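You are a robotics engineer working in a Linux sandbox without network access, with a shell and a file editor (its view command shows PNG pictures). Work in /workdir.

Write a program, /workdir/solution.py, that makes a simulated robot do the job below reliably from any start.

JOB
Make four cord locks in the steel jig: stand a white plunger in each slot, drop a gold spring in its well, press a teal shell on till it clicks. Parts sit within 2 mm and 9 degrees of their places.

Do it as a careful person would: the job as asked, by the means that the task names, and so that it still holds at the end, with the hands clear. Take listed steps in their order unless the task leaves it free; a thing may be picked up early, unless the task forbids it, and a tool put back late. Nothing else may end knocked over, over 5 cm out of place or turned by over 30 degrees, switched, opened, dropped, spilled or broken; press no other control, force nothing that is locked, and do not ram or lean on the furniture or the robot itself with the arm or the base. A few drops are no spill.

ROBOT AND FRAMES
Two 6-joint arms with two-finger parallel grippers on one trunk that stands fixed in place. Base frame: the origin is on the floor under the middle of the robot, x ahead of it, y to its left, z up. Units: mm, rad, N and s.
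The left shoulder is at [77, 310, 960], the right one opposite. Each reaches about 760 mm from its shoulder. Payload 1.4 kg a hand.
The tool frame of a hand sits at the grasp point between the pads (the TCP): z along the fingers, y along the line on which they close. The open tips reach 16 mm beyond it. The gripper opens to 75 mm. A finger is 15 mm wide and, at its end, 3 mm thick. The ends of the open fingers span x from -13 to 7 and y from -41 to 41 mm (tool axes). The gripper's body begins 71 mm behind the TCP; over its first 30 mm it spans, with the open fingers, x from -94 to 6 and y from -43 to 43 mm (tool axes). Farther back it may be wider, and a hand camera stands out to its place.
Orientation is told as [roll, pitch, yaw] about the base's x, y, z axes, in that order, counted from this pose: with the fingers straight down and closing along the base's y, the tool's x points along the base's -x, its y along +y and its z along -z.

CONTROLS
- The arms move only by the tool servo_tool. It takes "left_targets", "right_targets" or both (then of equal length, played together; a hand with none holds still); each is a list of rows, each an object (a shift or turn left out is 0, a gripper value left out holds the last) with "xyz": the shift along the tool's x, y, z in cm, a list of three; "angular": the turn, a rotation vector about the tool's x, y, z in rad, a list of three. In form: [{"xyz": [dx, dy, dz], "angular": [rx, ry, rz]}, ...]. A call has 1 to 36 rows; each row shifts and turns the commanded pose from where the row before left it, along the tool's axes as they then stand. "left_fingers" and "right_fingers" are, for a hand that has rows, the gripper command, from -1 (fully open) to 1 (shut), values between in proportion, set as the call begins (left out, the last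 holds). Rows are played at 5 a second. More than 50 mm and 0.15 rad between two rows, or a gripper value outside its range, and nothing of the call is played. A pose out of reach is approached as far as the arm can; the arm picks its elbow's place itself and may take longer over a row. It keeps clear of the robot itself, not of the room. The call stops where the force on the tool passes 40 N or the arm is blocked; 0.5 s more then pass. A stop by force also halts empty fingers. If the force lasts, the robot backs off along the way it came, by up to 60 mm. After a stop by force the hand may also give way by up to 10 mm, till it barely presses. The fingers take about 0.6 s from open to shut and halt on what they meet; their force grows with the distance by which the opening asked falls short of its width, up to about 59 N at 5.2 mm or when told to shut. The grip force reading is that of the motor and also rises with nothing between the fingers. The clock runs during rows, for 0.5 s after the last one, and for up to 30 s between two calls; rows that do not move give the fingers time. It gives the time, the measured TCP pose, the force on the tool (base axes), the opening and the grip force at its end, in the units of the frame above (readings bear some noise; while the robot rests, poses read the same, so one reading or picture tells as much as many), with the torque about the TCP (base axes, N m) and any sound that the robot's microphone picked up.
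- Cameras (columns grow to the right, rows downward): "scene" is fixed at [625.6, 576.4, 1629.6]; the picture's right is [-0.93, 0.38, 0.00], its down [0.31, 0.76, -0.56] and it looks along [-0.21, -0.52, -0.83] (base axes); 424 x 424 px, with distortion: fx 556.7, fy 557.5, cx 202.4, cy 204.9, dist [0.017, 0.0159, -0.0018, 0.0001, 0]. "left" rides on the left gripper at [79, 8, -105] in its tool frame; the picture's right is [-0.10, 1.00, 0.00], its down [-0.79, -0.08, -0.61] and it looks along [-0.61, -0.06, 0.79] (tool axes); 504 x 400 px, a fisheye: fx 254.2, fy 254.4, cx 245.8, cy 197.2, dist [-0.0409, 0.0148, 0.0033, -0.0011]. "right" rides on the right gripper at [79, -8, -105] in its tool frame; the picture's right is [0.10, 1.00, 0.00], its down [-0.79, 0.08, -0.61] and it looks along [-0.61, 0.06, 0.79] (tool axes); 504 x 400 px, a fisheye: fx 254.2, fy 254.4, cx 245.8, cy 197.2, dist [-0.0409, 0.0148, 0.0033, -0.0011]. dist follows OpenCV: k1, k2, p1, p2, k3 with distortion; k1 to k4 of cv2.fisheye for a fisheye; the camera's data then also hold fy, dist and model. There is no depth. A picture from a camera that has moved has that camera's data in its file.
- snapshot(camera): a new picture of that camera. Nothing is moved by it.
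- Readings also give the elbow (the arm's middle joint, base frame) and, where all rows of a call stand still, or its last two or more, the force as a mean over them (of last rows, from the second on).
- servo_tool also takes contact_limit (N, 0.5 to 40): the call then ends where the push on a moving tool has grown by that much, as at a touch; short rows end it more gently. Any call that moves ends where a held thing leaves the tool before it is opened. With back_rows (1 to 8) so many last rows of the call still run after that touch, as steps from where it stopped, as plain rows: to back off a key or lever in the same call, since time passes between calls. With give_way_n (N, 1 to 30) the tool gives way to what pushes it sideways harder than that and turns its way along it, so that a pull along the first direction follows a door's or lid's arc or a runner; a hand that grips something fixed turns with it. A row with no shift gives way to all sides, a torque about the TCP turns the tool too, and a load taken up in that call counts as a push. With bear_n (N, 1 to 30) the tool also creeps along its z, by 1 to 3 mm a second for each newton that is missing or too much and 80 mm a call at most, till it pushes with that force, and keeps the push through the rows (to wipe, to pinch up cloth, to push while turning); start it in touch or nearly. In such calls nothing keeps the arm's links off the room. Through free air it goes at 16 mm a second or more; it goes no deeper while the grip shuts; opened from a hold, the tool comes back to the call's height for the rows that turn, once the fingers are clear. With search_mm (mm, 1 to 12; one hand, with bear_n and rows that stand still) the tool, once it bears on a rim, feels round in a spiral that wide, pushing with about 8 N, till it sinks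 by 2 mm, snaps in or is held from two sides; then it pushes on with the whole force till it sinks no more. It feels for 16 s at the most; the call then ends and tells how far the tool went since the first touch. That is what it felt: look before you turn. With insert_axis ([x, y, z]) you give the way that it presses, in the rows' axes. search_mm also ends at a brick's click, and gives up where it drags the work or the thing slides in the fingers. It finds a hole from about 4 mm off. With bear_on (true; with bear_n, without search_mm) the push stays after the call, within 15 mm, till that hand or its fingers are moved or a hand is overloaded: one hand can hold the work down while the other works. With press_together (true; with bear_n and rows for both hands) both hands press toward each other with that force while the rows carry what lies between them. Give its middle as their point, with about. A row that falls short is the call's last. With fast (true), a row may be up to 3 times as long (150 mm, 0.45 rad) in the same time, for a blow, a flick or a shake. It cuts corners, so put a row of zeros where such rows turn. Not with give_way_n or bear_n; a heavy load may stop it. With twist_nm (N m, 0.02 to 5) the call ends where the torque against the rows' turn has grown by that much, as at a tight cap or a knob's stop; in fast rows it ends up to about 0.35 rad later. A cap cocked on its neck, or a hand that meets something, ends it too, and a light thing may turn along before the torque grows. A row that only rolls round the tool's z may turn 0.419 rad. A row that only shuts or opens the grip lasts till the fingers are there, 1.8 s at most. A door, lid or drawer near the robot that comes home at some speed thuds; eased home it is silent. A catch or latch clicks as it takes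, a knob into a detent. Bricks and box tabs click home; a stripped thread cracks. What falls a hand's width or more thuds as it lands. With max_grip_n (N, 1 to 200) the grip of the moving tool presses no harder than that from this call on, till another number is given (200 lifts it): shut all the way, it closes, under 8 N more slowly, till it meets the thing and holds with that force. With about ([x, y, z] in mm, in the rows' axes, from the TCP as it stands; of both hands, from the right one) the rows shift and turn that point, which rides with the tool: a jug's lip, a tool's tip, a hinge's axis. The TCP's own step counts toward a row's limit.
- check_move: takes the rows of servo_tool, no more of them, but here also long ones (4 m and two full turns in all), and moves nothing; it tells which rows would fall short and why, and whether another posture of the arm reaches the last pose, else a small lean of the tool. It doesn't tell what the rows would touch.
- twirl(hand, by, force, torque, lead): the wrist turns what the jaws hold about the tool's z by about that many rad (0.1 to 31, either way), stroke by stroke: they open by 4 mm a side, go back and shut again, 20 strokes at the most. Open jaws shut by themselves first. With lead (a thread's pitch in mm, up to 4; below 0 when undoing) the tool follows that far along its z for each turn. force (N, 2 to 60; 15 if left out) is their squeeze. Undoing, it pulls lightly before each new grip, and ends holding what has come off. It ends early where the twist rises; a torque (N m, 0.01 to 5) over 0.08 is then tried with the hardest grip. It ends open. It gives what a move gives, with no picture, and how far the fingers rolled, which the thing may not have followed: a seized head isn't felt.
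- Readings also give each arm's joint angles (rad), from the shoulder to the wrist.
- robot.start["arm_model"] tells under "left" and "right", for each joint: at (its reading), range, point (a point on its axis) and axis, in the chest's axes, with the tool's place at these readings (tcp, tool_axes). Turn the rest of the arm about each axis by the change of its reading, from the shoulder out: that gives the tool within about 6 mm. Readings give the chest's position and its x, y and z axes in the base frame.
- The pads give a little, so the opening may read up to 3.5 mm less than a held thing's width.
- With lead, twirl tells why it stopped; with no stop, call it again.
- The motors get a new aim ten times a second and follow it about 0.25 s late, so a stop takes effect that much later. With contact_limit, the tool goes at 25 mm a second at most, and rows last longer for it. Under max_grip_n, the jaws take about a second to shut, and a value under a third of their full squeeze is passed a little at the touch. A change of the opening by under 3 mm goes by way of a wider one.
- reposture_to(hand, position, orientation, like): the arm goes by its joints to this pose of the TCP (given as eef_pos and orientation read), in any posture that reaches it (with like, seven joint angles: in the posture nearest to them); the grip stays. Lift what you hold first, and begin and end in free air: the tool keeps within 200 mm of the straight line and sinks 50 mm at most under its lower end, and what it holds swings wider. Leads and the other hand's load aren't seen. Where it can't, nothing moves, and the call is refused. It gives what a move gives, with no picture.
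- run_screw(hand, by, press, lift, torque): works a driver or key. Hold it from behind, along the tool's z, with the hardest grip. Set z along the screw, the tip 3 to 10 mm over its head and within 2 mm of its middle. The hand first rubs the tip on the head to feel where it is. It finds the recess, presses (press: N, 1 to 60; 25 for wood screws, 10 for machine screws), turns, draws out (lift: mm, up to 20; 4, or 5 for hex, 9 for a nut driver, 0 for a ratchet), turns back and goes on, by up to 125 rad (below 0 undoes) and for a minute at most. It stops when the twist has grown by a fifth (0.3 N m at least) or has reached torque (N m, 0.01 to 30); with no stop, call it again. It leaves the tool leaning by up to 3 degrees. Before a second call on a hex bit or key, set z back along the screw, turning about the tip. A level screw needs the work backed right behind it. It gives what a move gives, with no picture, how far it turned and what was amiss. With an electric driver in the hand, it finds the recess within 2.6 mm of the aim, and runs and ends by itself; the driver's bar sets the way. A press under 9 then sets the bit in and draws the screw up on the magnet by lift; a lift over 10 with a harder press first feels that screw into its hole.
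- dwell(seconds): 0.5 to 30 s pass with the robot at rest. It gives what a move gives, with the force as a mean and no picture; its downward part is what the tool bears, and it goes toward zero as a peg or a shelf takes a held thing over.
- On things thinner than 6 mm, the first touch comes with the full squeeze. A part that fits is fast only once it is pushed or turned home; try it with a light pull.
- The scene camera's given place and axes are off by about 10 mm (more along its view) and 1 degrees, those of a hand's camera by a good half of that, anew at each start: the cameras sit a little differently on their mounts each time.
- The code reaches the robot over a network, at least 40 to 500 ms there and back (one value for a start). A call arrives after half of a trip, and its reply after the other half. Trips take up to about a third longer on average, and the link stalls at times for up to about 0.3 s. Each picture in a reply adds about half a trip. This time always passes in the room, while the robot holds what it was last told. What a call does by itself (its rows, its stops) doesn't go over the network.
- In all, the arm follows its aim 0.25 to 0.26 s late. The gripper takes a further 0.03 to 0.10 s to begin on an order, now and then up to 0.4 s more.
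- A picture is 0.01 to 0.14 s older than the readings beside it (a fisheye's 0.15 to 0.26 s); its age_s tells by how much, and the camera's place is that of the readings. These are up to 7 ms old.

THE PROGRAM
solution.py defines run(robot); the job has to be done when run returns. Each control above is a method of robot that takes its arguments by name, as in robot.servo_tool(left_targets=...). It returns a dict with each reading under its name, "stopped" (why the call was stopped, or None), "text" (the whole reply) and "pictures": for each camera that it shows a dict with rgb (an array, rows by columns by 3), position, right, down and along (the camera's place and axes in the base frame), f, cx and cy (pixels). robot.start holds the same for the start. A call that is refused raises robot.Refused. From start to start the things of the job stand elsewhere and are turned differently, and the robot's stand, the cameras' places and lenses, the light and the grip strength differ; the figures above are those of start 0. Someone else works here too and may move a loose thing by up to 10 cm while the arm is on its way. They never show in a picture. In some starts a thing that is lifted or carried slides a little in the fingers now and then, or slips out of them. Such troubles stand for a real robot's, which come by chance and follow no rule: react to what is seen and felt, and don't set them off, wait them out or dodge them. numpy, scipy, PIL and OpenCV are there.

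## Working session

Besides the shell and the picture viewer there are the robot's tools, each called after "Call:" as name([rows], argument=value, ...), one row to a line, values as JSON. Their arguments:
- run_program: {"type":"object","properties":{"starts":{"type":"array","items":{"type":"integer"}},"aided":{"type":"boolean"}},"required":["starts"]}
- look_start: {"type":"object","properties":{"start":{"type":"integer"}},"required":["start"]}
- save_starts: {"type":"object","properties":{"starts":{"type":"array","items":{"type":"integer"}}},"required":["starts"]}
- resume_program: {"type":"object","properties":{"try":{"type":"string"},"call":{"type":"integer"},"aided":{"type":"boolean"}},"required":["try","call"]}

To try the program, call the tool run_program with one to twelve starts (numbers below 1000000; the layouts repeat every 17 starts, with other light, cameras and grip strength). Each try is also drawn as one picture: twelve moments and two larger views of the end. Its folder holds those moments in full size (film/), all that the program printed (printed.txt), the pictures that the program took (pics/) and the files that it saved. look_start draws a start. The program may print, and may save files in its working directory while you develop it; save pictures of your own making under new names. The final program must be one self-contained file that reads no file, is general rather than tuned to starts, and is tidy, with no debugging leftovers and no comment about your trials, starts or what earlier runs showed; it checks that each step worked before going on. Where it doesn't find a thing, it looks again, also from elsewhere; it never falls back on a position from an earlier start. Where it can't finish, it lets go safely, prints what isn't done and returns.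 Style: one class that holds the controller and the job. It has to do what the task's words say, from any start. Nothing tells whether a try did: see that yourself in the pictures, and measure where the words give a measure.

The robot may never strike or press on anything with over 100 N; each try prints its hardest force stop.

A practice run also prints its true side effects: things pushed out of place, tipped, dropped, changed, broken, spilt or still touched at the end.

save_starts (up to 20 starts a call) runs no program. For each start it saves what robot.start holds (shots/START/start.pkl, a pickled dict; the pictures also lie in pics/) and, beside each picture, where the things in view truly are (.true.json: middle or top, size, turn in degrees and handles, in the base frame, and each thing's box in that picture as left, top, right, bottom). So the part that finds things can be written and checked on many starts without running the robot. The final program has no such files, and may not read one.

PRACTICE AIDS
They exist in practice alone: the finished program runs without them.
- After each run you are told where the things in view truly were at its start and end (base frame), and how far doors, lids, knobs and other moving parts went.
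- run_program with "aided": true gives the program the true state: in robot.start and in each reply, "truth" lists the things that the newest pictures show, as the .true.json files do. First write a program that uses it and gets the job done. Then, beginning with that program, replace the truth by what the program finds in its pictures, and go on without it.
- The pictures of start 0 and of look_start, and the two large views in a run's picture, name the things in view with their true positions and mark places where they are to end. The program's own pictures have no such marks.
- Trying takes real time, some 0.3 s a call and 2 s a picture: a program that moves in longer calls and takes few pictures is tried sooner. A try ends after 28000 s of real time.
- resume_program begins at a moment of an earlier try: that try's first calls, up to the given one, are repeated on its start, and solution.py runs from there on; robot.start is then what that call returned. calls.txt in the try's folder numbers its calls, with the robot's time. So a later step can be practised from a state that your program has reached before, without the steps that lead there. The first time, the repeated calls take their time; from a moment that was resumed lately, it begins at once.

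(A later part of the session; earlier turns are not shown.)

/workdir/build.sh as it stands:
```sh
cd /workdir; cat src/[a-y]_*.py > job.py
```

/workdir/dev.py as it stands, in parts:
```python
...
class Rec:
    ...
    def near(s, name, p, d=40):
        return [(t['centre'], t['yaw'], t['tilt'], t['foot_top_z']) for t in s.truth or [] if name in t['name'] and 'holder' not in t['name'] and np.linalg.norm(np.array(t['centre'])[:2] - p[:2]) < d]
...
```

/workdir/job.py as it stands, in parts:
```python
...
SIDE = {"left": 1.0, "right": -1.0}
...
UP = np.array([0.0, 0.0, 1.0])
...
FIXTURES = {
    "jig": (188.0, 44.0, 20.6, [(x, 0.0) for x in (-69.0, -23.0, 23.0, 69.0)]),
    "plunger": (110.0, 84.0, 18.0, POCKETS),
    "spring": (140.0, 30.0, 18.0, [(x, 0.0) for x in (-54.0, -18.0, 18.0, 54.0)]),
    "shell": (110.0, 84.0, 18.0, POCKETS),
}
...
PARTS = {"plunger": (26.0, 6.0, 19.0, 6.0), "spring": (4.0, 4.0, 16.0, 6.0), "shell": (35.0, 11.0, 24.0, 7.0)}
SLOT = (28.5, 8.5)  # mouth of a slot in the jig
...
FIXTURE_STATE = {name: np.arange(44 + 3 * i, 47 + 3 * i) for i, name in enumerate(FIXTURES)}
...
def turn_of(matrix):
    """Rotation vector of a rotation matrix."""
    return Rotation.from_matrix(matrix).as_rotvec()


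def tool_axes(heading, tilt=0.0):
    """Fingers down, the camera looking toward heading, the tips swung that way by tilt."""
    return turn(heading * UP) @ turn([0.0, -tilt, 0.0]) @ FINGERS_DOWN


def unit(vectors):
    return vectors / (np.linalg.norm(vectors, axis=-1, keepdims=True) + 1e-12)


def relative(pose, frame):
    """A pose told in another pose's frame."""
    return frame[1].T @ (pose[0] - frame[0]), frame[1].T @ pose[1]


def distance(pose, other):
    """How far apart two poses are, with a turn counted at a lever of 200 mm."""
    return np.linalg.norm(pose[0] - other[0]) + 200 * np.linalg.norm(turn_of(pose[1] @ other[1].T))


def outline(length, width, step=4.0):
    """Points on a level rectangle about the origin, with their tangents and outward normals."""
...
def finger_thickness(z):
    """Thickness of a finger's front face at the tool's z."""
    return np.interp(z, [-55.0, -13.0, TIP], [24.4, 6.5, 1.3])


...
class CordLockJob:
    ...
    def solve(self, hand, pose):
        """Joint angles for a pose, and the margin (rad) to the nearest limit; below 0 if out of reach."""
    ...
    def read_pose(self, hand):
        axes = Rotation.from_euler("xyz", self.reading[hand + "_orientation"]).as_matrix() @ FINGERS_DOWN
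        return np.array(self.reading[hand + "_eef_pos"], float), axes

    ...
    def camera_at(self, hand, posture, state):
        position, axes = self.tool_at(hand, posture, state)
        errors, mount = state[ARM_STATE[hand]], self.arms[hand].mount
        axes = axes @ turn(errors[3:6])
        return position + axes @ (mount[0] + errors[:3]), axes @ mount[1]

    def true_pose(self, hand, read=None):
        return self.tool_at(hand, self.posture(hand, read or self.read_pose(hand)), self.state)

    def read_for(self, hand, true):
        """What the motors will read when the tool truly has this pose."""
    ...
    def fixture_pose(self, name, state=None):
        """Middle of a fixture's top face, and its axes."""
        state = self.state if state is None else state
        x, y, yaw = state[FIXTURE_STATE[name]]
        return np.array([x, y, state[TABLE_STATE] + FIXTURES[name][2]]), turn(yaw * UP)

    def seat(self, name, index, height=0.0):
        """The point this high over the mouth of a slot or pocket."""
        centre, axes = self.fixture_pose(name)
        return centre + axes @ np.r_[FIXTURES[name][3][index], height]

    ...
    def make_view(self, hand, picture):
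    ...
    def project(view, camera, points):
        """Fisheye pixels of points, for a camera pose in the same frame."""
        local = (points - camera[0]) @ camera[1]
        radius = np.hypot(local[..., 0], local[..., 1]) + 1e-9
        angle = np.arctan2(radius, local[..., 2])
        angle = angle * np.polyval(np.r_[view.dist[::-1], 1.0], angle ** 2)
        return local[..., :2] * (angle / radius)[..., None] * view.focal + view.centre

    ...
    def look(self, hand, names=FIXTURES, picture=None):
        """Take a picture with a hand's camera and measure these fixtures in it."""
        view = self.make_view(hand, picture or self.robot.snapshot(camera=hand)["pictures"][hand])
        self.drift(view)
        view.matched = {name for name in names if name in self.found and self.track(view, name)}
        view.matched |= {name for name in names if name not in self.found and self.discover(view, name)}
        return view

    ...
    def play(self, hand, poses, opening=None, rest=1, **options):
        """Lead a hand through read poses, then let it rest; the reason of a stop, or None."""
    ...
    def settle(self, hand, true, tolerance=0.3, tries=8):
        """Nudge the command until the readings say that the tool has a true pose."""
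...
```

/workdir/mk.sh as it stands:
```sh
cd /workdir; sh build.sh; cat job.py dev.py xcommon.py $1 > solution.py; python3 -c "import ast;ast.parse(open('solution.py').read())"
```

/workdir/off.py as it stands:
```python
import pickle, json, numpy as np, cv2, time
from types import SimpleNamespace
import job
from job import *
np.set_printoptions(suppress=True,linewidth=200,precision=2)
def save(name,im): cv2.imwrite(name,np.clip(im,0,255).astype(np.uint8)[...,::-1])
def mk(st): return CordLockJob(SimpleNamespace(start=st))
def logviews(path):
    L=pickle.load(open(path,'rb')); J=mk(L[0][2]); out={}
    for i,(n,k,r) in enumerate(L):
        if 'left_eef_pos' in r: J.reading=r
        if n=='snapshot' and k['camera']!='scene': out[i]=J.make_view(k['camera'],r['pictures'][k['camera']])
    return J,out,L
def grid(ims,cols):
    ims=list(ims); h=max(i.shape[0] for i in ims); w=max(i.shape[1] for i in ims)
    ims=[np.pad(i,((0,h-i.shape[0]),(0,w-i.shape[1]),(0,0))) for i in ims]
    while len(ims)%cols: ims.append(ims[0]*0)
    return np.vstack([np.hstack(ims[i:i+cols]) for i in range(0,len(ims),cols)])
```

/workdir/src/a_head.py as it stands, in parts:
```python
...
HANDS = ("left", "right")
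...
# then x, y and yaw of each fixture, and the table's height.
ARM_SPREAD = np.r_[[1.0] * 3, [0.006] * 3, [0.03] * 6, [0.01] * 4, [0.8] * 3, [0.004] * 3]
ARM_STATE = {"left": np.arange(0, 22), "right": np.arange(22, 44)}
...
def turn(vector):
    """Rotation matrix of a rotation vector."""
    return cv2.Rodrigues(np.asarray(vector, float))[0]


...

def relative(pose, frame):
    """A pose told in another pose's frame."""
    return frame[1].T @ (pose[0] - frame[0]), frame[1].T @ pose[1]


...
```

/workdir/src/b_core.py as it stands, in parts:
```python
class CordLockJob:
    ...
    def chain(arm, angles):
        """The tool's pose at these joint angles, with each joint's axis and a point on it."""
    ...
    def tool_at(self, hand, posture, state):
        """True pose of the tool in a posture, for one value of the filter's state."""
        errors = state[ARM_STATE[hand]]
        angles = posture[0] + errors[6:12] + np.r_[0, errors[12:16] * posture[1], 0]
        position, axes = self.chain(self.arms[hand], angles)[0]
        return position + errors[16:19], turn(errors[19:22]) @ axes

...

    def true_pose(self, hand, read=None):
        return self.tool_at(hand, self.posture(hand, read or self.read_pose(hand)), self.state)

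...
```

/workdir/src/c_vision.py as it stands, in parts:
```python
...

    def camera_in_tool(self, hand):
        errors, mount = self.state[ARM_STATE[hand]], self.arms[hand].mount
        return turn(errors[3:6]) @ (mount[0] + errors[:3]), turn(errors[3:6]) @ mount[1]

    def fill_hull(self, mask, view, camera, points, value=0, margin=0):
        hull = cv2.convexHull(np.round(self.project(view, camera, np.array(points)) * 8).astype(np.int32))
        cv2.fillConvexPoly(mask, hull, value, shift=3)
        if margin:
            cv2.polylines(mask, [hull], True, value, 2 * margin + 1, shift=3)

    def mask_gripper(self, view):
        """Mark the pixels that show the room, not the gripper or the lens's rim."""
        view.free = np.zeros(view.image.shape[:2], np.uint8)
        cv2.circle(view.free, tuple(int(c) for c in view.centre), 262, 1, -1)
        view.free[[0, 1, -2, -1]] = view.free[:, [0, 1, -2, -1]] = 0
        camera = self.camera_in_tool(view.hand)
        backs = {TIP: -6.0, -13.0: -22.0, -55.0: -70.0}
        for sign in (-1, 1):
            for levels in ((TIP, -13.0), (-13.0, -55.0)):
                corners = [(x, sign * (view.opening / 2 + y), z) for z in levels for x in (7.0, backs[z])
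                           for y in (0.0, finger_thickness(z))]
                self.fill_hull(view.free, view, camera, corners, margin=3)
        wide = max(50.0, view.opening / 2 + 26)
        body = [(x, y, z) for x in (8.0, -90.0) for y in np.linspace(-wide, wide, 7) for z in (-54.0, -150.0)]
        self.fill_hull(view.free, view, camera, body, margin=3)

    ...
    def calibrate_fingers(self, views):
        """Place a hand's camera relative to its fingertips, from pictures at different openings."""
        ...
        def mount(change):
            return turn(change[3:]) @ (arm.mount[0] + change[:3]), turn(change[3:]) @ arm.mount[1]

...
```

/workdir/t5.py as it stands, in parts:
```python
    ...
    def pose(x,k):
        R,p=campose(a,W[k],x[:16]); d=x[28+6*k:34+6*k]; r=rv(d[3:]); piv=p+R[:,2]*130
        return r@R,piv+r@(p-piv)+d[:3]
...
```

```bash
cd /workdir; cat runs/007_start3/printed.txt | cut -c1-200 | head -130; ls runs/007_start3/pics | grep png | tr '\n' ' '
```

```text
True
  look 0 l {'jig': (0.94, 0.1), 'plunger': (1.0, 0.4), 'spring': (0.98, 0.1), 'shell': (0.64, 0.3)} ['jig', 'plunger', 'spring'] [-0.  0. -0.] tcp [306.39 132.72 962.69]
True
  look 0 r {'jig': (1.0, 1.2), 'spring': (1.0, 1.1), 'shell': (0.97, 0.9)} ['jig', 'shell', 'spring'] [-0.03  0.04  0.01] tcp [ 308.64 -110.98  987.18]
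{'spring', 'shell', 'plunger', 'jig'}
    1 r t 6.4 [258.5, -463.4, 977.6] F [2.6, -1.3, 0.5] op 75.0 0.0  
    2 l t 10.1 [356.3, 45.9, 872.9] F [-2.2, 2.9, -0.4] op 0.0 39.3  
  look 3 l {'jig': (0.96, 2.6), 'spring': (0.99, 1.4), 'shell': (0.99, 2.8)} ['jig', 'shell', 'spring'] [-0.45  0.3  -0.02] tcp [360.26  38.19 873.74]
    4 l t 12.0 [365.6, 45.3, 804.0] F [0.8, -0.1, 1.0] op 0.0 39.7  
  look 5 l {'jig': (1.0, 1.5), 'spring': (0.99, 1.7)} ['jig', 'spring'] [-0.36 -0.05  0.19] tcp [368.74  38.02 804.52]
    6 l t 13.4 [367.2, 45.7, 779.0] F [0.1, -0.3, 0.1] op 0.0 39.1  
  look 7 l {'jig': (1.0, 1.3), 'spring': (0.98, 0.9)} ['jig', 'spring'] [-0.39 -0.2   0.22] tcp [369.58  38.77 779.79]
    8 l t 14.9 [367.5, 45.6, 777.1] F [-0.5, -0.3, 1.6] op 0.0 39.1  
  look 9 l {'jig': (1.0, 1.0)} ['jig'] [-0.31 -0.25  0.33] tcp [369.68  38.93 778.27]
TIP above jig 1.912102062433064 cmd-read [ 0.42 -1.02  0.85]
    10 l t 16.2 [367.5, 45.6, 775.7] F [-1.9, 1.5, 5.6] op 0.0 39.0  
  look 11 l {'jig': (1.0, 1.3)} ['jig'] [-0.29 -0.28  0.56] tcp [369.46  39.23 777.22]
TIP above jig 0.896264260531666 cmd-read [ 0.42 -1.02 -0.25]
    12 l t 17.6 [367.3, 45.8, 775.2] F [-1.0, 1.2, 9.9] op 0.0 38.8  
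  look 13 l {'jig': (1.0, 1.7)} ['jig'] [-0.15 -0.37  0.79] tcp [369.21  39.54 777.09]
TIP above jig 0.8121178504834461 cmd-read [ 0.62 -1.22 -2.25]
    14 l t 19.0 [367.2, 45.7, 775.1] F [-1.0, 1.0, 14.4] op 0.0 39.2  
  look 15 l {'jig': (0.99, 0.8)} ['jig'] [-0.07 -0.34  0.83] tcp [369.13  39.56 777.13]
TIP above jig 0.8221678044038754 cmd-read [ 0.72 -1.12 -4.65]
    16 l t 20.4 [367.1, 45.8, 774.8] F [-0.6, -0.5, 16.7] op 0.0 39.4  
  look 17 l {'jig': (0.99, 1.0)} ['jig'] [-0.   -0.37  0.96] tcp [369.03  39.74 777.03]
TIP above jig 0.7721239488561196 cmd-read [ 0.82 -1.22 -6.85]
    18 l t 22.4 [367.7, 45.2, 855.9] F [0.4, 0.4, -0.7] op 0.0 39.3  
    19 l t 28.1 [304.5, 212.6, 862.1] F [2.2, -0.6, -0.3] op 15.9 0.1  
  look 20 l {'jig': (0.9, 1.3), 'plunger': (0.96, 1.5)} ['jig', 'plunger'] [ 0.1  -0.41  0.25] tcp [312.04 209.5  862.81]
    21 l t 29.7 [302.2, 212.6, 797.1] F [-1.0, 0.3, 1.7] op 15.9 0.0  
  look 22 l {'plunger': (0.95, 1.3)} ['plunger'] [0.29 0.05 0.13] tcp [310.24 210.07 797.89]
  servo err [ 1.15  1.77 -6.11]
    23 l t 30.9 [303.4, 213.9, 791.6] F [-1.1, -1.0, 0.8] op 15.9 0.1  
    24 l t 31.8 [303.8, 213.8, 790.7] F [-0.6, -0.3, 0.9] op 15.9 0.0  
    25 l t 32.7 [304.2, 215.1, 790.3] F [-0.8, -0.7, 0.2] op 15.9 0.0  
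    26 l t 33.5 [303.5, 215.0, 790.4] F [1.0, -1.0, -0.5] op 15.9 0.1  
    27 l t 34.4 [303.4, 215.0, 790.3] F [1.5, -0.6, -1.0] op 15.9 0.0  
    28 l t 35.3 [303.5, 214.2, 790.9] F [1.0, 0.4, -1.5] op 15.9 0.0  
  look 29 l {'plunger': (0.94, 0.6)} ['plunger'] [ 0.17 -0.1   0.  ] tcp [311.45 211.47 791.6 ]
  servo err [-0.04  0.32  0.26]
    30 l t 37.3 [303.1, 215.1, 778.3] F [0.0, -0.7, 1.3] op 15.9 0.0  
  look 31 l {'plunger': (0.95, 1.4)} ['plunger'] [-0.01 -0.55 -0.02] tcp [310.74 212.06 779.14]
  servo err [ 0.56  0.02 -2.17]
    32 l t 38.5 [303.0, 214.6, 776.0] F [-1.0, 0.2, 0.8] op 15.9 0.1  
    33 l t 39.4 [303.2, 215.2, 775.2] F [-1.7, 0.0, 0.7] op 15.9 0.0  
    34 l t 40.3 [304.2, 214.6, 775.6] F [-1.7, 0.7, 0.3] op 15.9 0.0  
    35 l t 41.1 [304.3, 214.8, 775.6] F [-0.6, -0.5, 0.6] op 15.9 0.0  
    36 l t 42.0 [304.5, 215.0, 775.9] F [0.3, -0.7, -1.2] op 15.9 0.0  
    37 l t 42.9 [302.6, 215.1, 775.7] F [2.1, -0.5, -1.1] op 15.9 0.1  
    38 l t 43.8 [302.9, 215.3, 776.0] F [1.1, -1.3, -1.3] op 15.9 0.1  
    39 l t 44.7 [304.8, 215.3, 776.8] F [-0.6, 0.0, 0.1] op 15.9 0.0  
  look 40 l {'plunger': (0.96, 1.2)} ['plunger'] [-0.11 -0.73 -0.21] tcp [312.38 212.05 777.55]
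  servo err [-1.02  0.05 -0.47]
    41 l t 45.9 [304.8, 215.3, 776.7] F [-0.1, 0.5, -0.4] op 15.9 0.0  
    42 l t 46.9 [303.1, 216.2, 775.6] F [0.6, -1.5, -1.1] op 15.9 0.1  
    43 l t 47.8 [303.2, 215.6, 776.2] F [0.2, 0.4, -0.5] op 15.9 0.1  
    44 l t 48.6 [303.3, 215.6, 776.2] F [0.3, 0.7, -1.2] op 15.9 0.1  
    45 l t 49.5 [304.6, 215.2, 776.9] F [-0.8, 0.5, -0.9] op 15.9 0.0  
    46 l t 50.5 [303.5, 215.3, 776.3] F [2.0, 0.1, -0.4] op 15.9 0.0  
    47 l t 52.2 [303.6, 216.0, 776.5] F [1.4, -1.0, 1.1] op 5.2 58.1  
  look 48 l {'plunger': (0.97, 0.6)} ['plunger'] [-0.08 -0.53 -0.11] tcp [311.24 212.98 777.26]
hold [ 4.22 -0.37 26.94] [   0.32 -170.56    0.19]
[([307.0, 214.0, 762.0], -110.0, 0, [752.0, 771.0])]
    49 l t 54.4 [303.8, 216.0, 795.4] F [-0.9, -0.6, -2.6] op 5.2 57.9  
  look 50 l {'plunger': (0.94, 0.6)} ['plunger'] [-0.06 -0.16  0.04] tcp [311.54 213.35 796.18]
[([307.0, 214.0, 781.0], -110.0, 0, [771.0, 790.0])]
    51 l t 56.1 [304.3, 214.4, 865.7] F [0.0, 0.3, -1.2] op 5.2 58.2  
    52 l t 61.9 [369.3, 22.2, 864.4] F [-3.5, 2.2, 0.3] op 5.2 58.5  
    53 l t 63.1 [369.0, 24.6, 801.1] F [0.0, -0.2, 1.7] op 5.2 57.2  
  look 54 l {'jig': (0.97, 1.2), 'spring': (0.98, 0.9)} ['jig', 'spring'] [-0.65 -0.18  0.14] tcp [367.94  18.76 801.49]
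    55 l t 64.6 [369.9, 23.7, 790.2] F [-0.5, -0.2, 0.9] op 5.2 57.6  
  look 56 l {'jig': (0.96, 0.9)} ['jig'] [-0.57 -0.02 -0.13] tcp [368.8   18.09 790.26]
  servo err [-0.95 -1.51 -0.47]
    57 l t 65.8 [369.0, 23.1, 789.4] F [0.6, -1.4, 0.2] op 5.2 58.0  
    58 l t 66.6 [367.8, 22.4, 789.2] F [-0.8, 0.5, 0.2] op 5.2 57.8  
    59 l t 67.5 [367.8, 22.3, 789.2] F [-0.2, 0.6, 0.5] op 5.2 57.9  
    60 l t 68.4 [369.3, 21.7, 790.0] F [-1.8, 1.1, 0.1] op 5.2 58.1  
    61 l t 69.3 [369.0, 21.5, 789.7] F [-0.9, 1.6, 1.1] op 5.2 57.6  
    62 l t 70.2 [369.3, 22.7, 789.4] F [0.2, -1.6, -0.8] op 5.2 58.5  
    63 l t 71.0 [369.9, 21.8, 789.7] F [-1.9, 1.0, 0.7] op 5.2 58.1  
    64 l t 71.9 [369.4, 21.7, 789.2] F [1.2, -0.9, 1.4] op 5.2 57.5  
  look 65 l {'jig': (0.94, 1.9)} ['jig'] [ 0.05 -0.12 -0.31] tcp [369.02  16.15 789.19]
  servo err [-1.24  0.55  0.76]
    66 l t 73.1 [368.1, 22.9, 788.9] F [1.4, -2.2, 0.1] op 5.2 58.0  
    67 l t 74.0 [367.7, 22.0, 789.3] F [1.7, -1.4, -1.8] op 5.2 57.8  
    68 l t 74.9 [368.1, 22.3, 789.4] F [1.1, -1.7, -1.3] op 5.2 58.3  
  look 69 l {'jig': (0.97, 1.1)} ['jig'] [ 0.04 -0.11 -0.61] tcp [367.75  16.79 789.05]
  servo err [ 0.06 -0.07  0.95]
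    70 l t 76.1 [368.7, 22.2, 790.6] F [-0.2, -0.8, -1.6] op 5.2 57.6  
    71 l t 77.0 [368.4, 21.7, 790.9] F [0.5, -1.0, -0.8] op 5.2 58.2  
    72 l t 77.8 [367.8, 22.5, 790.6] F [2.1, -2.4, -0.5] op 5.2 58.1  
    73 l t 78.7 [367.4, 22.7, 790.4] F [2.3, -2.2, -0.7] op 5.2 57.9  
    74 l t 79.6 [367.8, 22.1, 790.6] F [-0.9, 0.8, 0.5] op 5.2 57.7  
    75 l t 80.5 [370.1, 20.6, 792.0] F [0.3, 0.4, 0.3] op 5.2 58.3  
    76 l t 81.3 [367.4, 21.9, 790.3] F [1.5, -1.6, -0.4] op 5.2 58.0  
    77 l t 82.2 [367.6, 22.3, 790.2] F [-0.5, -0.4, -0.2] op 5.2 58.4  
  look 78 l {'jig': (0.95, 0.7)} ['jig'] [ 0.22 -0.06 -0.48] tcp [367.45  16.89 790.04]
  servo err [ 0.32 -0.14 -0.02]
[([364.0, 19.0, 775.0], 90.0, 1, [766.0, 785.0])]
    79 l t 83.6 [367.5, 22.9, 787.7] F [0.3, -0.1, 0.7] op 5.2 58.4  
  look 80 l {'jig': (0.95, 0.6)} ['jig'] [ 0.03 -0.08 -0.31] tcp [367.14  17.48 787.7 ]
foot [-0.64  0.71  1.71] cmd-read [ 0.2  -0.4  -1.57] [([364.0, 19.0, 773.0], 90.0, 1, [764.0, 783.0])]
    81 l t 85.0 [367.5, 22.8, 784.5] F [0.0, -0.7, 1.4] op 5.2 57.8  
  look 82 l {'jig': (0.94, 0.4)} ['jig'] [ 0.08 -0.07 -0.19] tcp [367.2   17.42 784.65]
foot [-0.58  0.63 -1.33] cmd-read [ 0.2  -0.3  -1.37] [([364.0, 19.0, 770.0], 90.0, 1, [760.0, 780.0])]
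    83 l t 86.4 [368.2, 23.5, 783.8] F [0.0, -0.3, 4.0] op 5.2 58.2  
  look 84 l {'jig': (0.95, 1.1)} ['jig'] [-0.16 -0.02 -0.01] tcp [367.6   18.16 784.12]
foot [-0.17  1.38 -1.82] cmd-read [-0.5  -1.   -3.67] [([364.0, 19.0, 770.0], 90.0, 1, [760.0, 779.0])]
    85 l t 87.8 [368.5, 23.3, 781.8] F [-0.9, -0.2, 7.6] op 5.2 57.4  
  look 86 l {'jig': (0.97, 1.1)} ['jig'] [-0.12  0.08  0.33] tcp [367.91  18.11 782.5 ]
foot [ 0.19  1.29 -3.39] cmd-read [-0.8  -0.8  -4.67] [([365.0, 18.0, 768.0], 90.0, 1, [758.0, 778.0])]
    87 l t 89.2 [368.7, 22.1, 778.0] F [-1.6, 0.6, 8.4] op 5.2 58.3  
  look 88 l {'jig': (0.97, 0.4)} ['jig'] [-0.06  0.14  0.4 ] tcp [368.14  17.   778.77]
foot [ 0.44  0.16 -7.1 ] cmd-read [-1.    0.4  -3.87] [([365.0, 17.0, 764.0], 90.0, 1, [755.0, 774.0])]
    89 l t 90.6 [369.1, 22.4, 778.4] F [0.9, -1.5, 7.7] op 5.2 57.9  
    90 l t 92.2 [367.7, 22.7, 776.6] F [1.6, -0.8, 1.1] op 14.0 0.2  
    91 l t 94.2 [367.9, 23.0, 798.0] F [0.2, -1.2, -1.2] op 14.0 0.0  
  look 92 l {'jig': (0.92, 1.8), 'spring': (0.98, 0.9)} ['jig', 'spring'] [-0.56  0.15 -0.52] tcp [366.92  18.13 797.68]
[([365.0, 17.0, 765.0], 90.0, 0, [755.0, 774.0])]
000_left.png 000_right.png 000_scene.png 004_left.png 007_left.png 009_left.png 011_left.png 013_left.png 016_left.png 018_left.png 020_left.png 024_left.png 026_left.png 034_left.png 036_left.png 047_left.png 056_left.png 058_left.png 064_left.png 066_left.png 076_left.png 081_left.png 091_left.png 093_left.png 096_left.png 098_left.png 100_left.png 103_left.png 108_left.png 
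```

```bash
cd /workdir; cat >> off.py <<'E'
class Run:
    def __init__(s,name):
        import glob
        s.dir=glob.glob(f'runs/{name}*')[0]; s.L=pickle.load(open(s.dir+'/log.pkl','rb')); s.N={}
        for n in pickle.load(open(s.dir+'/notes.pkl','rb')):
            if n[0]=='look': s.N[n[1]]=n
        s.J=mk(s.L[0][2])
    def view(s,i):
        J=s.J; n=s.N[i]; J.reading=next(r for _,_,r in s.L[i::-1] if 'left_eef_pos' in r); J.state=n[3].copy(); J.arms[n[2]].mount=n[4]
        v=J.make_view(n[2],s.L[i][2]['pictures'][n[2]]); v.cam=J.camera_at(v.hand,v.posture,J.state); v.truth=s.L[i][2].get('truth'); v.tool=J.true_pose(v.hand); v.n=i; return v
def crop(v,box=(190,90,320,220),k=5,gamma=0.8):
    im=cv2.resize(v.image[box[1]:box[3],box[0]:box[2]],None,fx=k,fy=k,interpolation=cv2.INTER_CUBIC); im=np.ascontiguousarray(255*(np.clip(im,0,255)/255)**gamma)
    cv2.putText(im,str(getattr(v,'n','')),(3,15),0,0.5,(255,255,0))
    def draw(P,col=(255,0,0),cam=None,r=1):
        for u in (CordLockJob.project(v,cam or v.cam,np.array(P,float).reshape(-1,3))+0.5-box[:2])*k-0.5: cv2.circle(im,(int(round(u[0])),int(round(u[1]))),r,col,-1)
    return im,draw
def boxpts(L,W,H,step=1.5):
    o=outline(L+4,W+4,step)[0]*[L/(L+4),W/(W+4),1]; c=np.array([(a*L/2,b*W/2,z) for a in (-1,1) for b in (-1,1) for z in np.arange(0,H,step)])
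    return np.vstack([o,o+H*UP,c])
E
cat > v1.py <<'E'
from off import *
R=Run('007_start3'); J=R.J; ims=[]
v=R.view(48); hold=relative((J.seat('plunger',0,-6),J.fixture_pose('plunger')[1]),v.tool)
for i in (29,48,50,54,78,92):
    v=R.view(i); im,d=crop(v,(190,100,320,230))
    if i in(29,48): d(J.seat('plunger',0,-6)+boxpts(26,6,19)@J.fixture_pose('plunger')[1].T,(0,255,0))
    elif i==92: d(J.seat('jig',1,-5.6)+boxpts(26,6,19)@J.fixture_pose('jig')[1].T,(0,255,0))
    else: d(v.tool[0]+(hold[0]+boxpts(26,6,19)@hold[1].T)@v.tool[1].T,(0,255,0))
    for k in range(4): d(J.seat('jig',k)+outline(*SLOT,1.5)[0]@J.fixture_pose('jig')[1].T)
    for n in FIXTURES: p,A=J.fixture_pose(n); d(p+outline(*FIXTURES[n][:2])[0]@A.T)
    d([v.tool[0]+v.tool[1]@[7,s*v.opening/2,z] for s in (-1,1) for z in range(-10,17,2)],(0,255,255))
    ims.append(im)
save('pics/m.png',grid(ims,3))
E
python3 v1.py
```

```text
(no output)
```

View /workdir/pics/m.png

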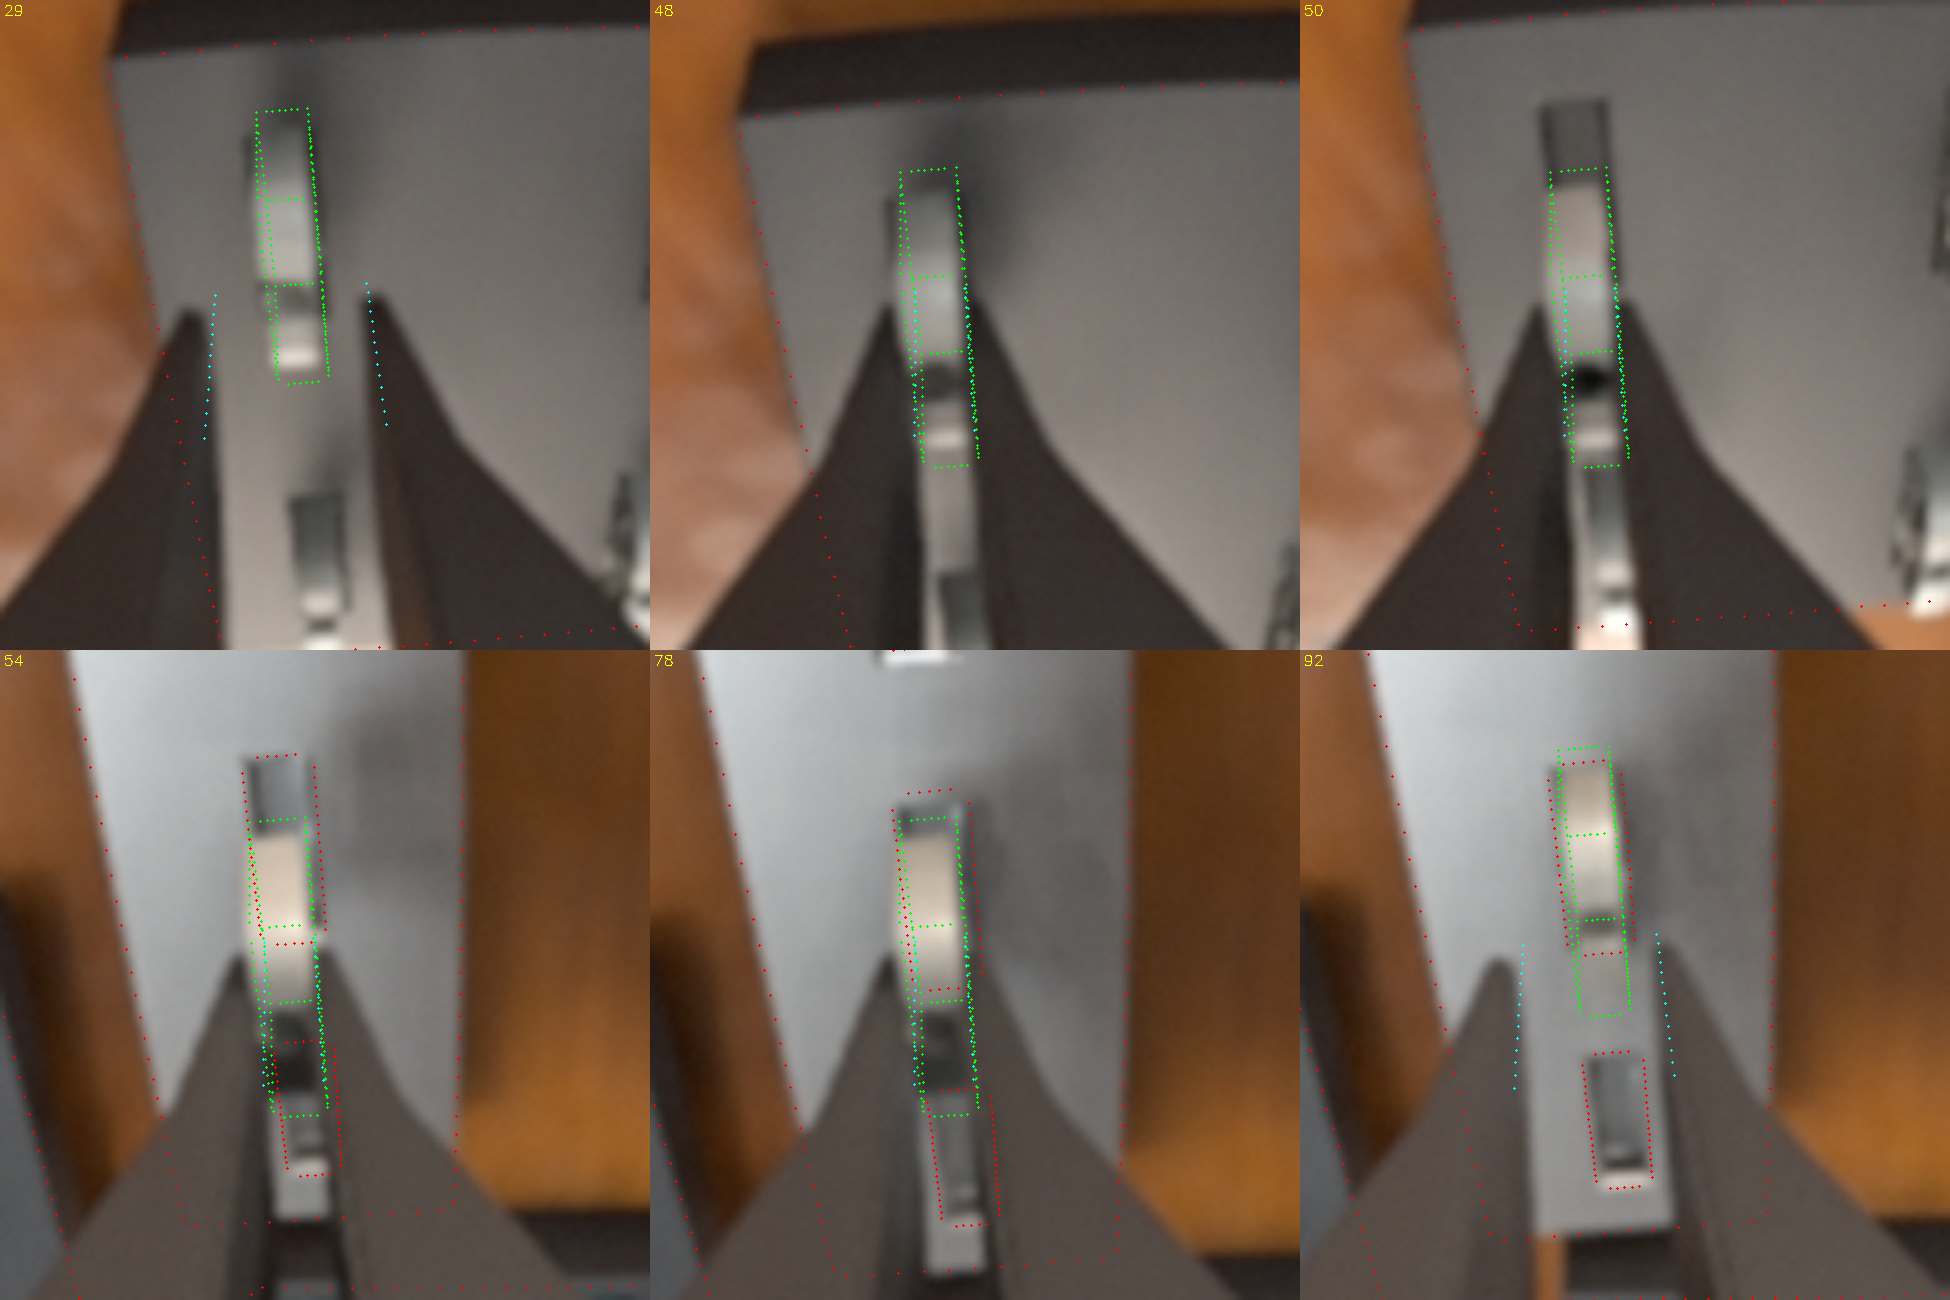

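```bash
cd /workdir; python3 - <<'E'
s=open('src/b_core.py').read()
old=s[s.index("        position, axes = self.chain(self.arms[hand], angles)[0]\n        return position + errors[16:19]"):s.index("    def true_pose")]
new='''        position, axes = compose(self.chain(self.arms[hand], angles)[0], (errors[:3], turn(errors[3:6])))
        return position + errors[16:19], turn(errors[19:22]) @ axes

    def camera_at(self, hand, posture, state):
        return compose(self.tool_at(hand, posture, state), self.arms[hand].mount)

'''
s=s.replace(old,new); open('src/b_core.py','w').write(s)
s=open('src/c_vision.py').read()
s=s.replace(s[s.index("    def camera_in_tool"):s.index("    def fill_hull")],"").replace("self.camera_in_tool(view.hand)","self.arms[view.hand].mount")
open('src/c_vision.py','w').write(s)
s=open('src/a_head.py').read()
s=s.replace('''def relative(''','''def compose(frame, pose):
    """A pose that is told in a frame, in that frame's own surroundings."""
    return frame[0] + frame[1] @ pose[0], frame[1] @ pose[1]


def relative(''').replace("np.r_[[1.0] * 3, [0.006] * 3","np.r_[[2.0] * 3, [0.008] * 3")
open('src/a_head.py','w').write(s)
E
sh build.sh
cat > t12.py <<'E'
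from off import *
import sys
L=pickle.load(open('runs/007_start3/log.pkl','rb')); st=L[0][2]
for g in (1,1.6,2.2):
    J=mk(st); fe=J.find_edges
    def fe2(view,*a):
        w=SimpleNamespace(**view.__dict__); w.image=255*(view.image/255)**g*np.float32(1); return fe(w,*a)
    J.find_edges=fe2
    for h in HANDS: J.calibrate_fingers([J.make_view(h,st['pictures'][h])]); J.look(h,picture=st['pictures'][h])
    E=[];T=[];S=[]
    for i,(n,k,r) in enumerate(L):
        if 'left_eef_pos' in r: J.reading=r
        if n=='snapshot':
            v=J.look('left',picture=r['pictures']['left']); tool=J.true_pose('left'); S+=[m[1] for m in v.seen.values()]
            if i in(13,15,17): T.append((tool[0]+tool[1]@[7,0,16])[2]-J.seat('jig',0)[2])
            if i==48: hold=relative((J.seat('plunger',0,3.5),J.fixture_pose('plunger')[1]),tool)
            if 54<=i<=88:
                p=relative(compose(tool,hold),J.fixture_pose('jig'))[0]; t=[t for t in r['truth'] if t['name']=='white plunger' and abs(t['centre'][1]-17)<10][0]
                E.append(np.array([365-p[1],40+p[0],760.6+p[2]])-t['centre'])
    print(g,'tip',np.mean(T),'hold',hold[0],'est-true',np.mean(E,0),np.std(E,0),'mount',J.arms['left'].mount[0],J.state[:3],np.degrees(J.state[3:6]),J.state[-1],np.mean(S))
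E
python3 t12.py
```

```text
1 tip 1.0269892190903345 hold [ 2.76 -0.   17.1 ] est-true [ 0.28 -0.42 -0.56] [0.31 0.72 0.3 ] mount [  70.64    4.99 -100.44] [-0.24 -1.06 -0.63] [ 0.07  0.11 -0.16] 739.0055289880796 0.9928196405135674
1.6 tip 1.9155735701521053 hold [ 2.45 -0.17 17.12] est-true [ 0.03 -0.3   0.48] [0.29 0.74 0.3 ] mount [  70.48    5.02 -100.16] [ 0.47 -1.59 -0.68] [ 0.08  0.21 -0.12] 740.6973165580521 0.9219324299658194
2.2 tip 2.5139206615091703 hold [ 2.26 -0.33 16.93] est-true [-0.2  -0.11  1.41] [0.28 0.69 0.31] mount [ 70.35   5.07 -99.98] [ 0.98 -2.01 -0.64] [ 0.11  0.26 -0.09] 742.282244742446 0.9066104005871902
```

```bash
cd /workdir; cat > v2.py <<'E'
from off import *
L=pickle.load(open('runs/007_start3/log.pkl','rb')); st=L[0][2]; J=mk(st); h='left'
v0=J.make_view(h,st['pictures'][h]); J.calibrate_fingers([v0]); V={0:v0}
for i,(n,k,r) in enumerate(L):
    if 'left_eef_pos' in r: J.reading=r
    if n=='snapshot': V[i]=J.make_view(h,r['pictures'][h])
ims=[]
for i,box in ((0,(130,140,230,240)),(0,(290,140,390,240)),(7,(195,140,295,240)),(92,(195,140,295,240)),(78,(195,140,295,240)),(15,(195,140,295,240))):
    v=V[i]; v.n=i; v.cam=J.arms[h].mount; im,d=crop(v,box,6,0.7)
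    d([[7,s*v.opening/2,z] for s in (-1,1) for z in range(-30,17,2)],(0,255,255))
    d([[7,s*(v.opening/2+finger_thickness(z)),z] for s in (-1,1) for z in range(-30,17,2)],(255,0,0))
    d([[x,s*(v.opening/2),16] for s in (-1,1) for x in range(-6,7,2)],(0,255,0))
    ims.append(im)
save('pics/m.png',grid(ims,3))
E
python3 v2.py
```

```text
(no output)
```

View /workdir/pics/m.png

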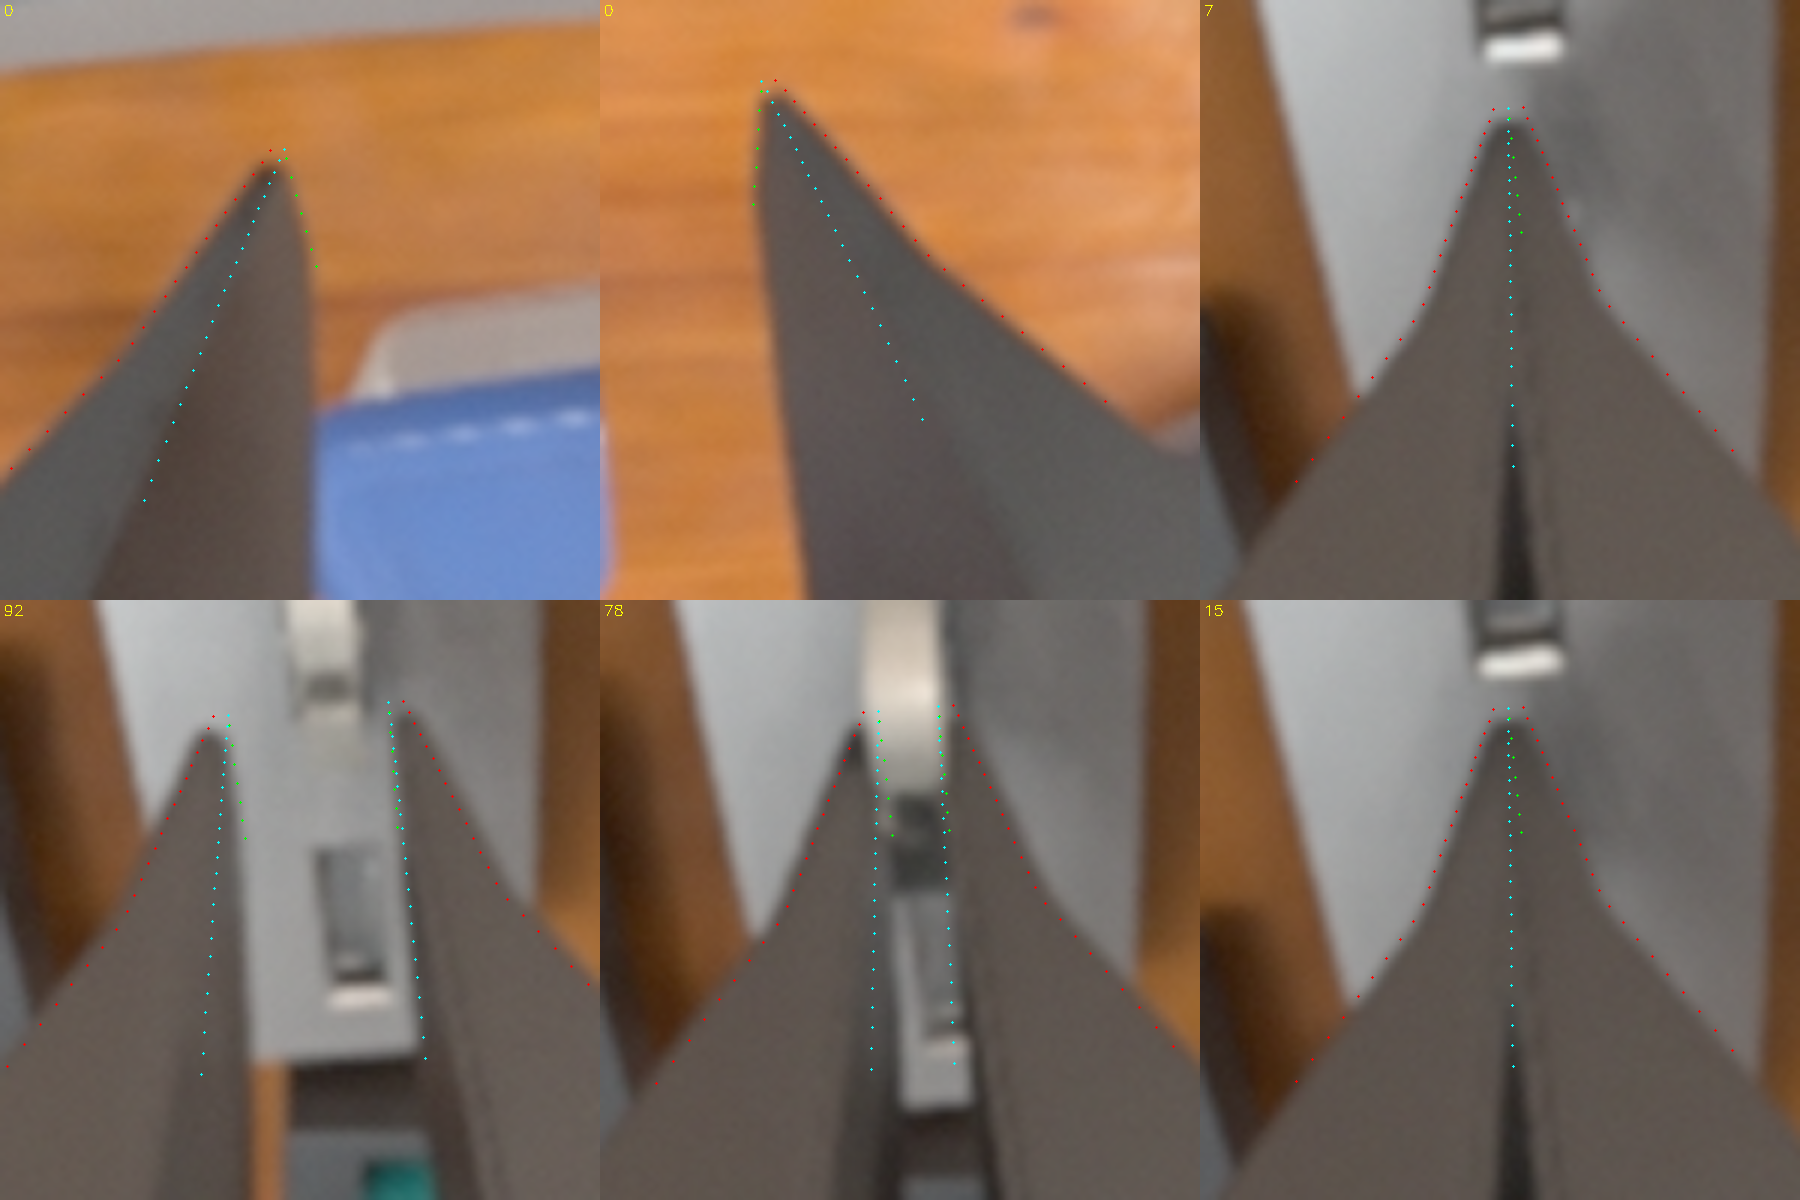

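```bash
cd /workdir; cat > xcommon.py <<'E'
GRIP=np.array([1.0,0,13.0])
def gp(point,heading,tilt):
    R=tool_axes(heading,tilt); return np.array(point,float)-R@GRIP,R
def up(p,d): return p[0]+d*UP,p[1]
def begin(J,r):
    for h in HANDS:
        print(J.calibrate_fingers([J.make_view(h,r.start['pictures'][h])])); J.look(h,picture=r.start['pictures'][h])
    print(J.found)
def park(J,h):
    g=(np.array([260,460*SIDE[h],980.]),tool_axes(0))
    if distance(g,J.true_pose(h))>60: J.go(h,g,rest=0)
def yaw(J,n): return J.state[FIXTURE_STATE[n]][2]
def margin(J,h,p): return J.solve(h,J.read_for(h,p))[1]
def above(J,h,p,z=868):
    q=np.r_[p[0][:2],z]; b=unit((J.arms[h].upright[0]-q)*[1,1,0])
    for i in range(30):
        if margin(J,h,(q,p[1]))>0.02: break
        q=q+3*b
    return q,p[1]
def plan(J,name,i,slot):
    best=None
    for h in HANDS:
        for t in (0.17,0.3,0.42,0.55):
            def bh(pt,ys):
                return max((min(0.15,margin(J,h,gp(pt+30*UP,y,t)))-0.01*abs(J.solve(h,gp(pt,y,t))[0][5]),y) for y in ys)
            ya,yb=yaw(J,name),yaw(J,'jig')
            a=bh(J.seat(name,i,10),[ya,ya+np.pi] if name!='spring' else ya+np.array([.25,.5,.75,1.25,1.5,1.75])*np.pi)
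            b=bh(J.seat('jig',slot,20),[yb,yb+np.pi] if name!='spring' else yb+np.arange(4)*np.pi/2)
            sc=min(a[0],b[0])-0.2*t
            if best is None or sc>best[0]: best=(sc,h,t,a[1],b[1])
    print('PLAN',name,i,slot,best); return best[1:]
def servo(J,h,name,target,n=3,tol=0.35):
    for i in range(n):
        v=J.look(h,[name]); e=target()[0]-J.true_pose(h)[0]; print('  servo err',e)
        if np.linalg.norm(e*[1,1,.4])<tol+0.15: break
        J.settle(h,target(),tol)
    return v
def down(J,h,d,step=5,**k):
    p,R=J.arms[h].command; n=int(abs(d)/step)+1
    return J.play(h,[(p-UP*d*i/n,R) for i in range(1,n+1)],**k)
def rise(J,h):
    down(J,h,-35,step=18,rest=0); J.go(h,above(J,h,J.true_pose(h)),rest=0)
def pick(J,r,name,i,h,t,hd,under):
    L,W,H,D=PARTS[name]; top=H-D
    T=lambda z: gp(J.seat(name,i,z),hd,t)
    J.go(h,above(J,h,T(0)),opening=W+11); J.look(h)
    J.go(h,T(top+12)); servo(J,h,name,lambda:T(top+8),1,0.7)
    down(J,h,8+under); servo(J,h,name,lambda:T(top-under),1,0.5)
    J.play(h,[],opening=0,rest=4); J.look(h,[name])
    hold=relative((J.seat(name,i,-D),J.fixture_pose(name)[1]),J.true_pose(h)); print('HOLD',name,hold[0],np.degrees(turn_of(hold[1])),r.near(name,J.seat(name,i),15)); J.notes.append(('hold',len(r.log)-1,name,hold))
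    down(J,h,-15); J.look(h,[name]); print(r.near(name,J.seat(name,i),15)); rise(J,h); J.stock[name].remove(i)
    return hold
E
cat > x2.py <<'E'
def go(J,r):
    begin(J,r)
    for name,under,z0 in (('plunger',5,0),('spring',2.5,13.4),('shell',6,18)):
      for slot in (1,2):
        h,t,ha,hb=plan(J,name,slot,slot); park(J,[o for o in HANDS if o!=h][0])
        hold=pick(J,r,name,slot,h,t,ha,under)
        def S(z):
            R=tool_axes(hb,t); return J.seat('jig',slot,z0+z)-R@hold[0],R
        def rep(tag=''):
            J.look(h,['jig']); print(tag,'foot',J.true_pose(h)[0]-S(0)[0],'cmd-read',J.arms[h].command[0]-J.read_pose(h)[0],r.near('',J.seat('jig',slot),12))
        J.go(h,above(J,h,S(0))); J.go(h,S(18)); J.look(h)
        J.go(h,S(3)); servo(J,h,'jig',lambda:S(2.5),2,0.5 if name!='spring' else 0.3); rep('HOVER')
        if name=='plunger':
            down(J,h,12,step=3); rep(); J.stages[slot]=1; down(J,h,-3)
        elif name=='spring':
            for d in (3,2,2,2): down(J,h,d); rep()
        else:
            for d in (6,5,4,4,4,4,4): down(J,h,d); rep(); print(r.log[-2][2]['text'][-300:]) if d==6 else 0
            down(J,h,-6)
        J.play(h,[],opening=PARTS[name][1]+8,rest=3); down(J,h,-20); rep('DONE'); rise(J,h)
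E
sh mk.sh x2.py
```

```text
(no output)
```

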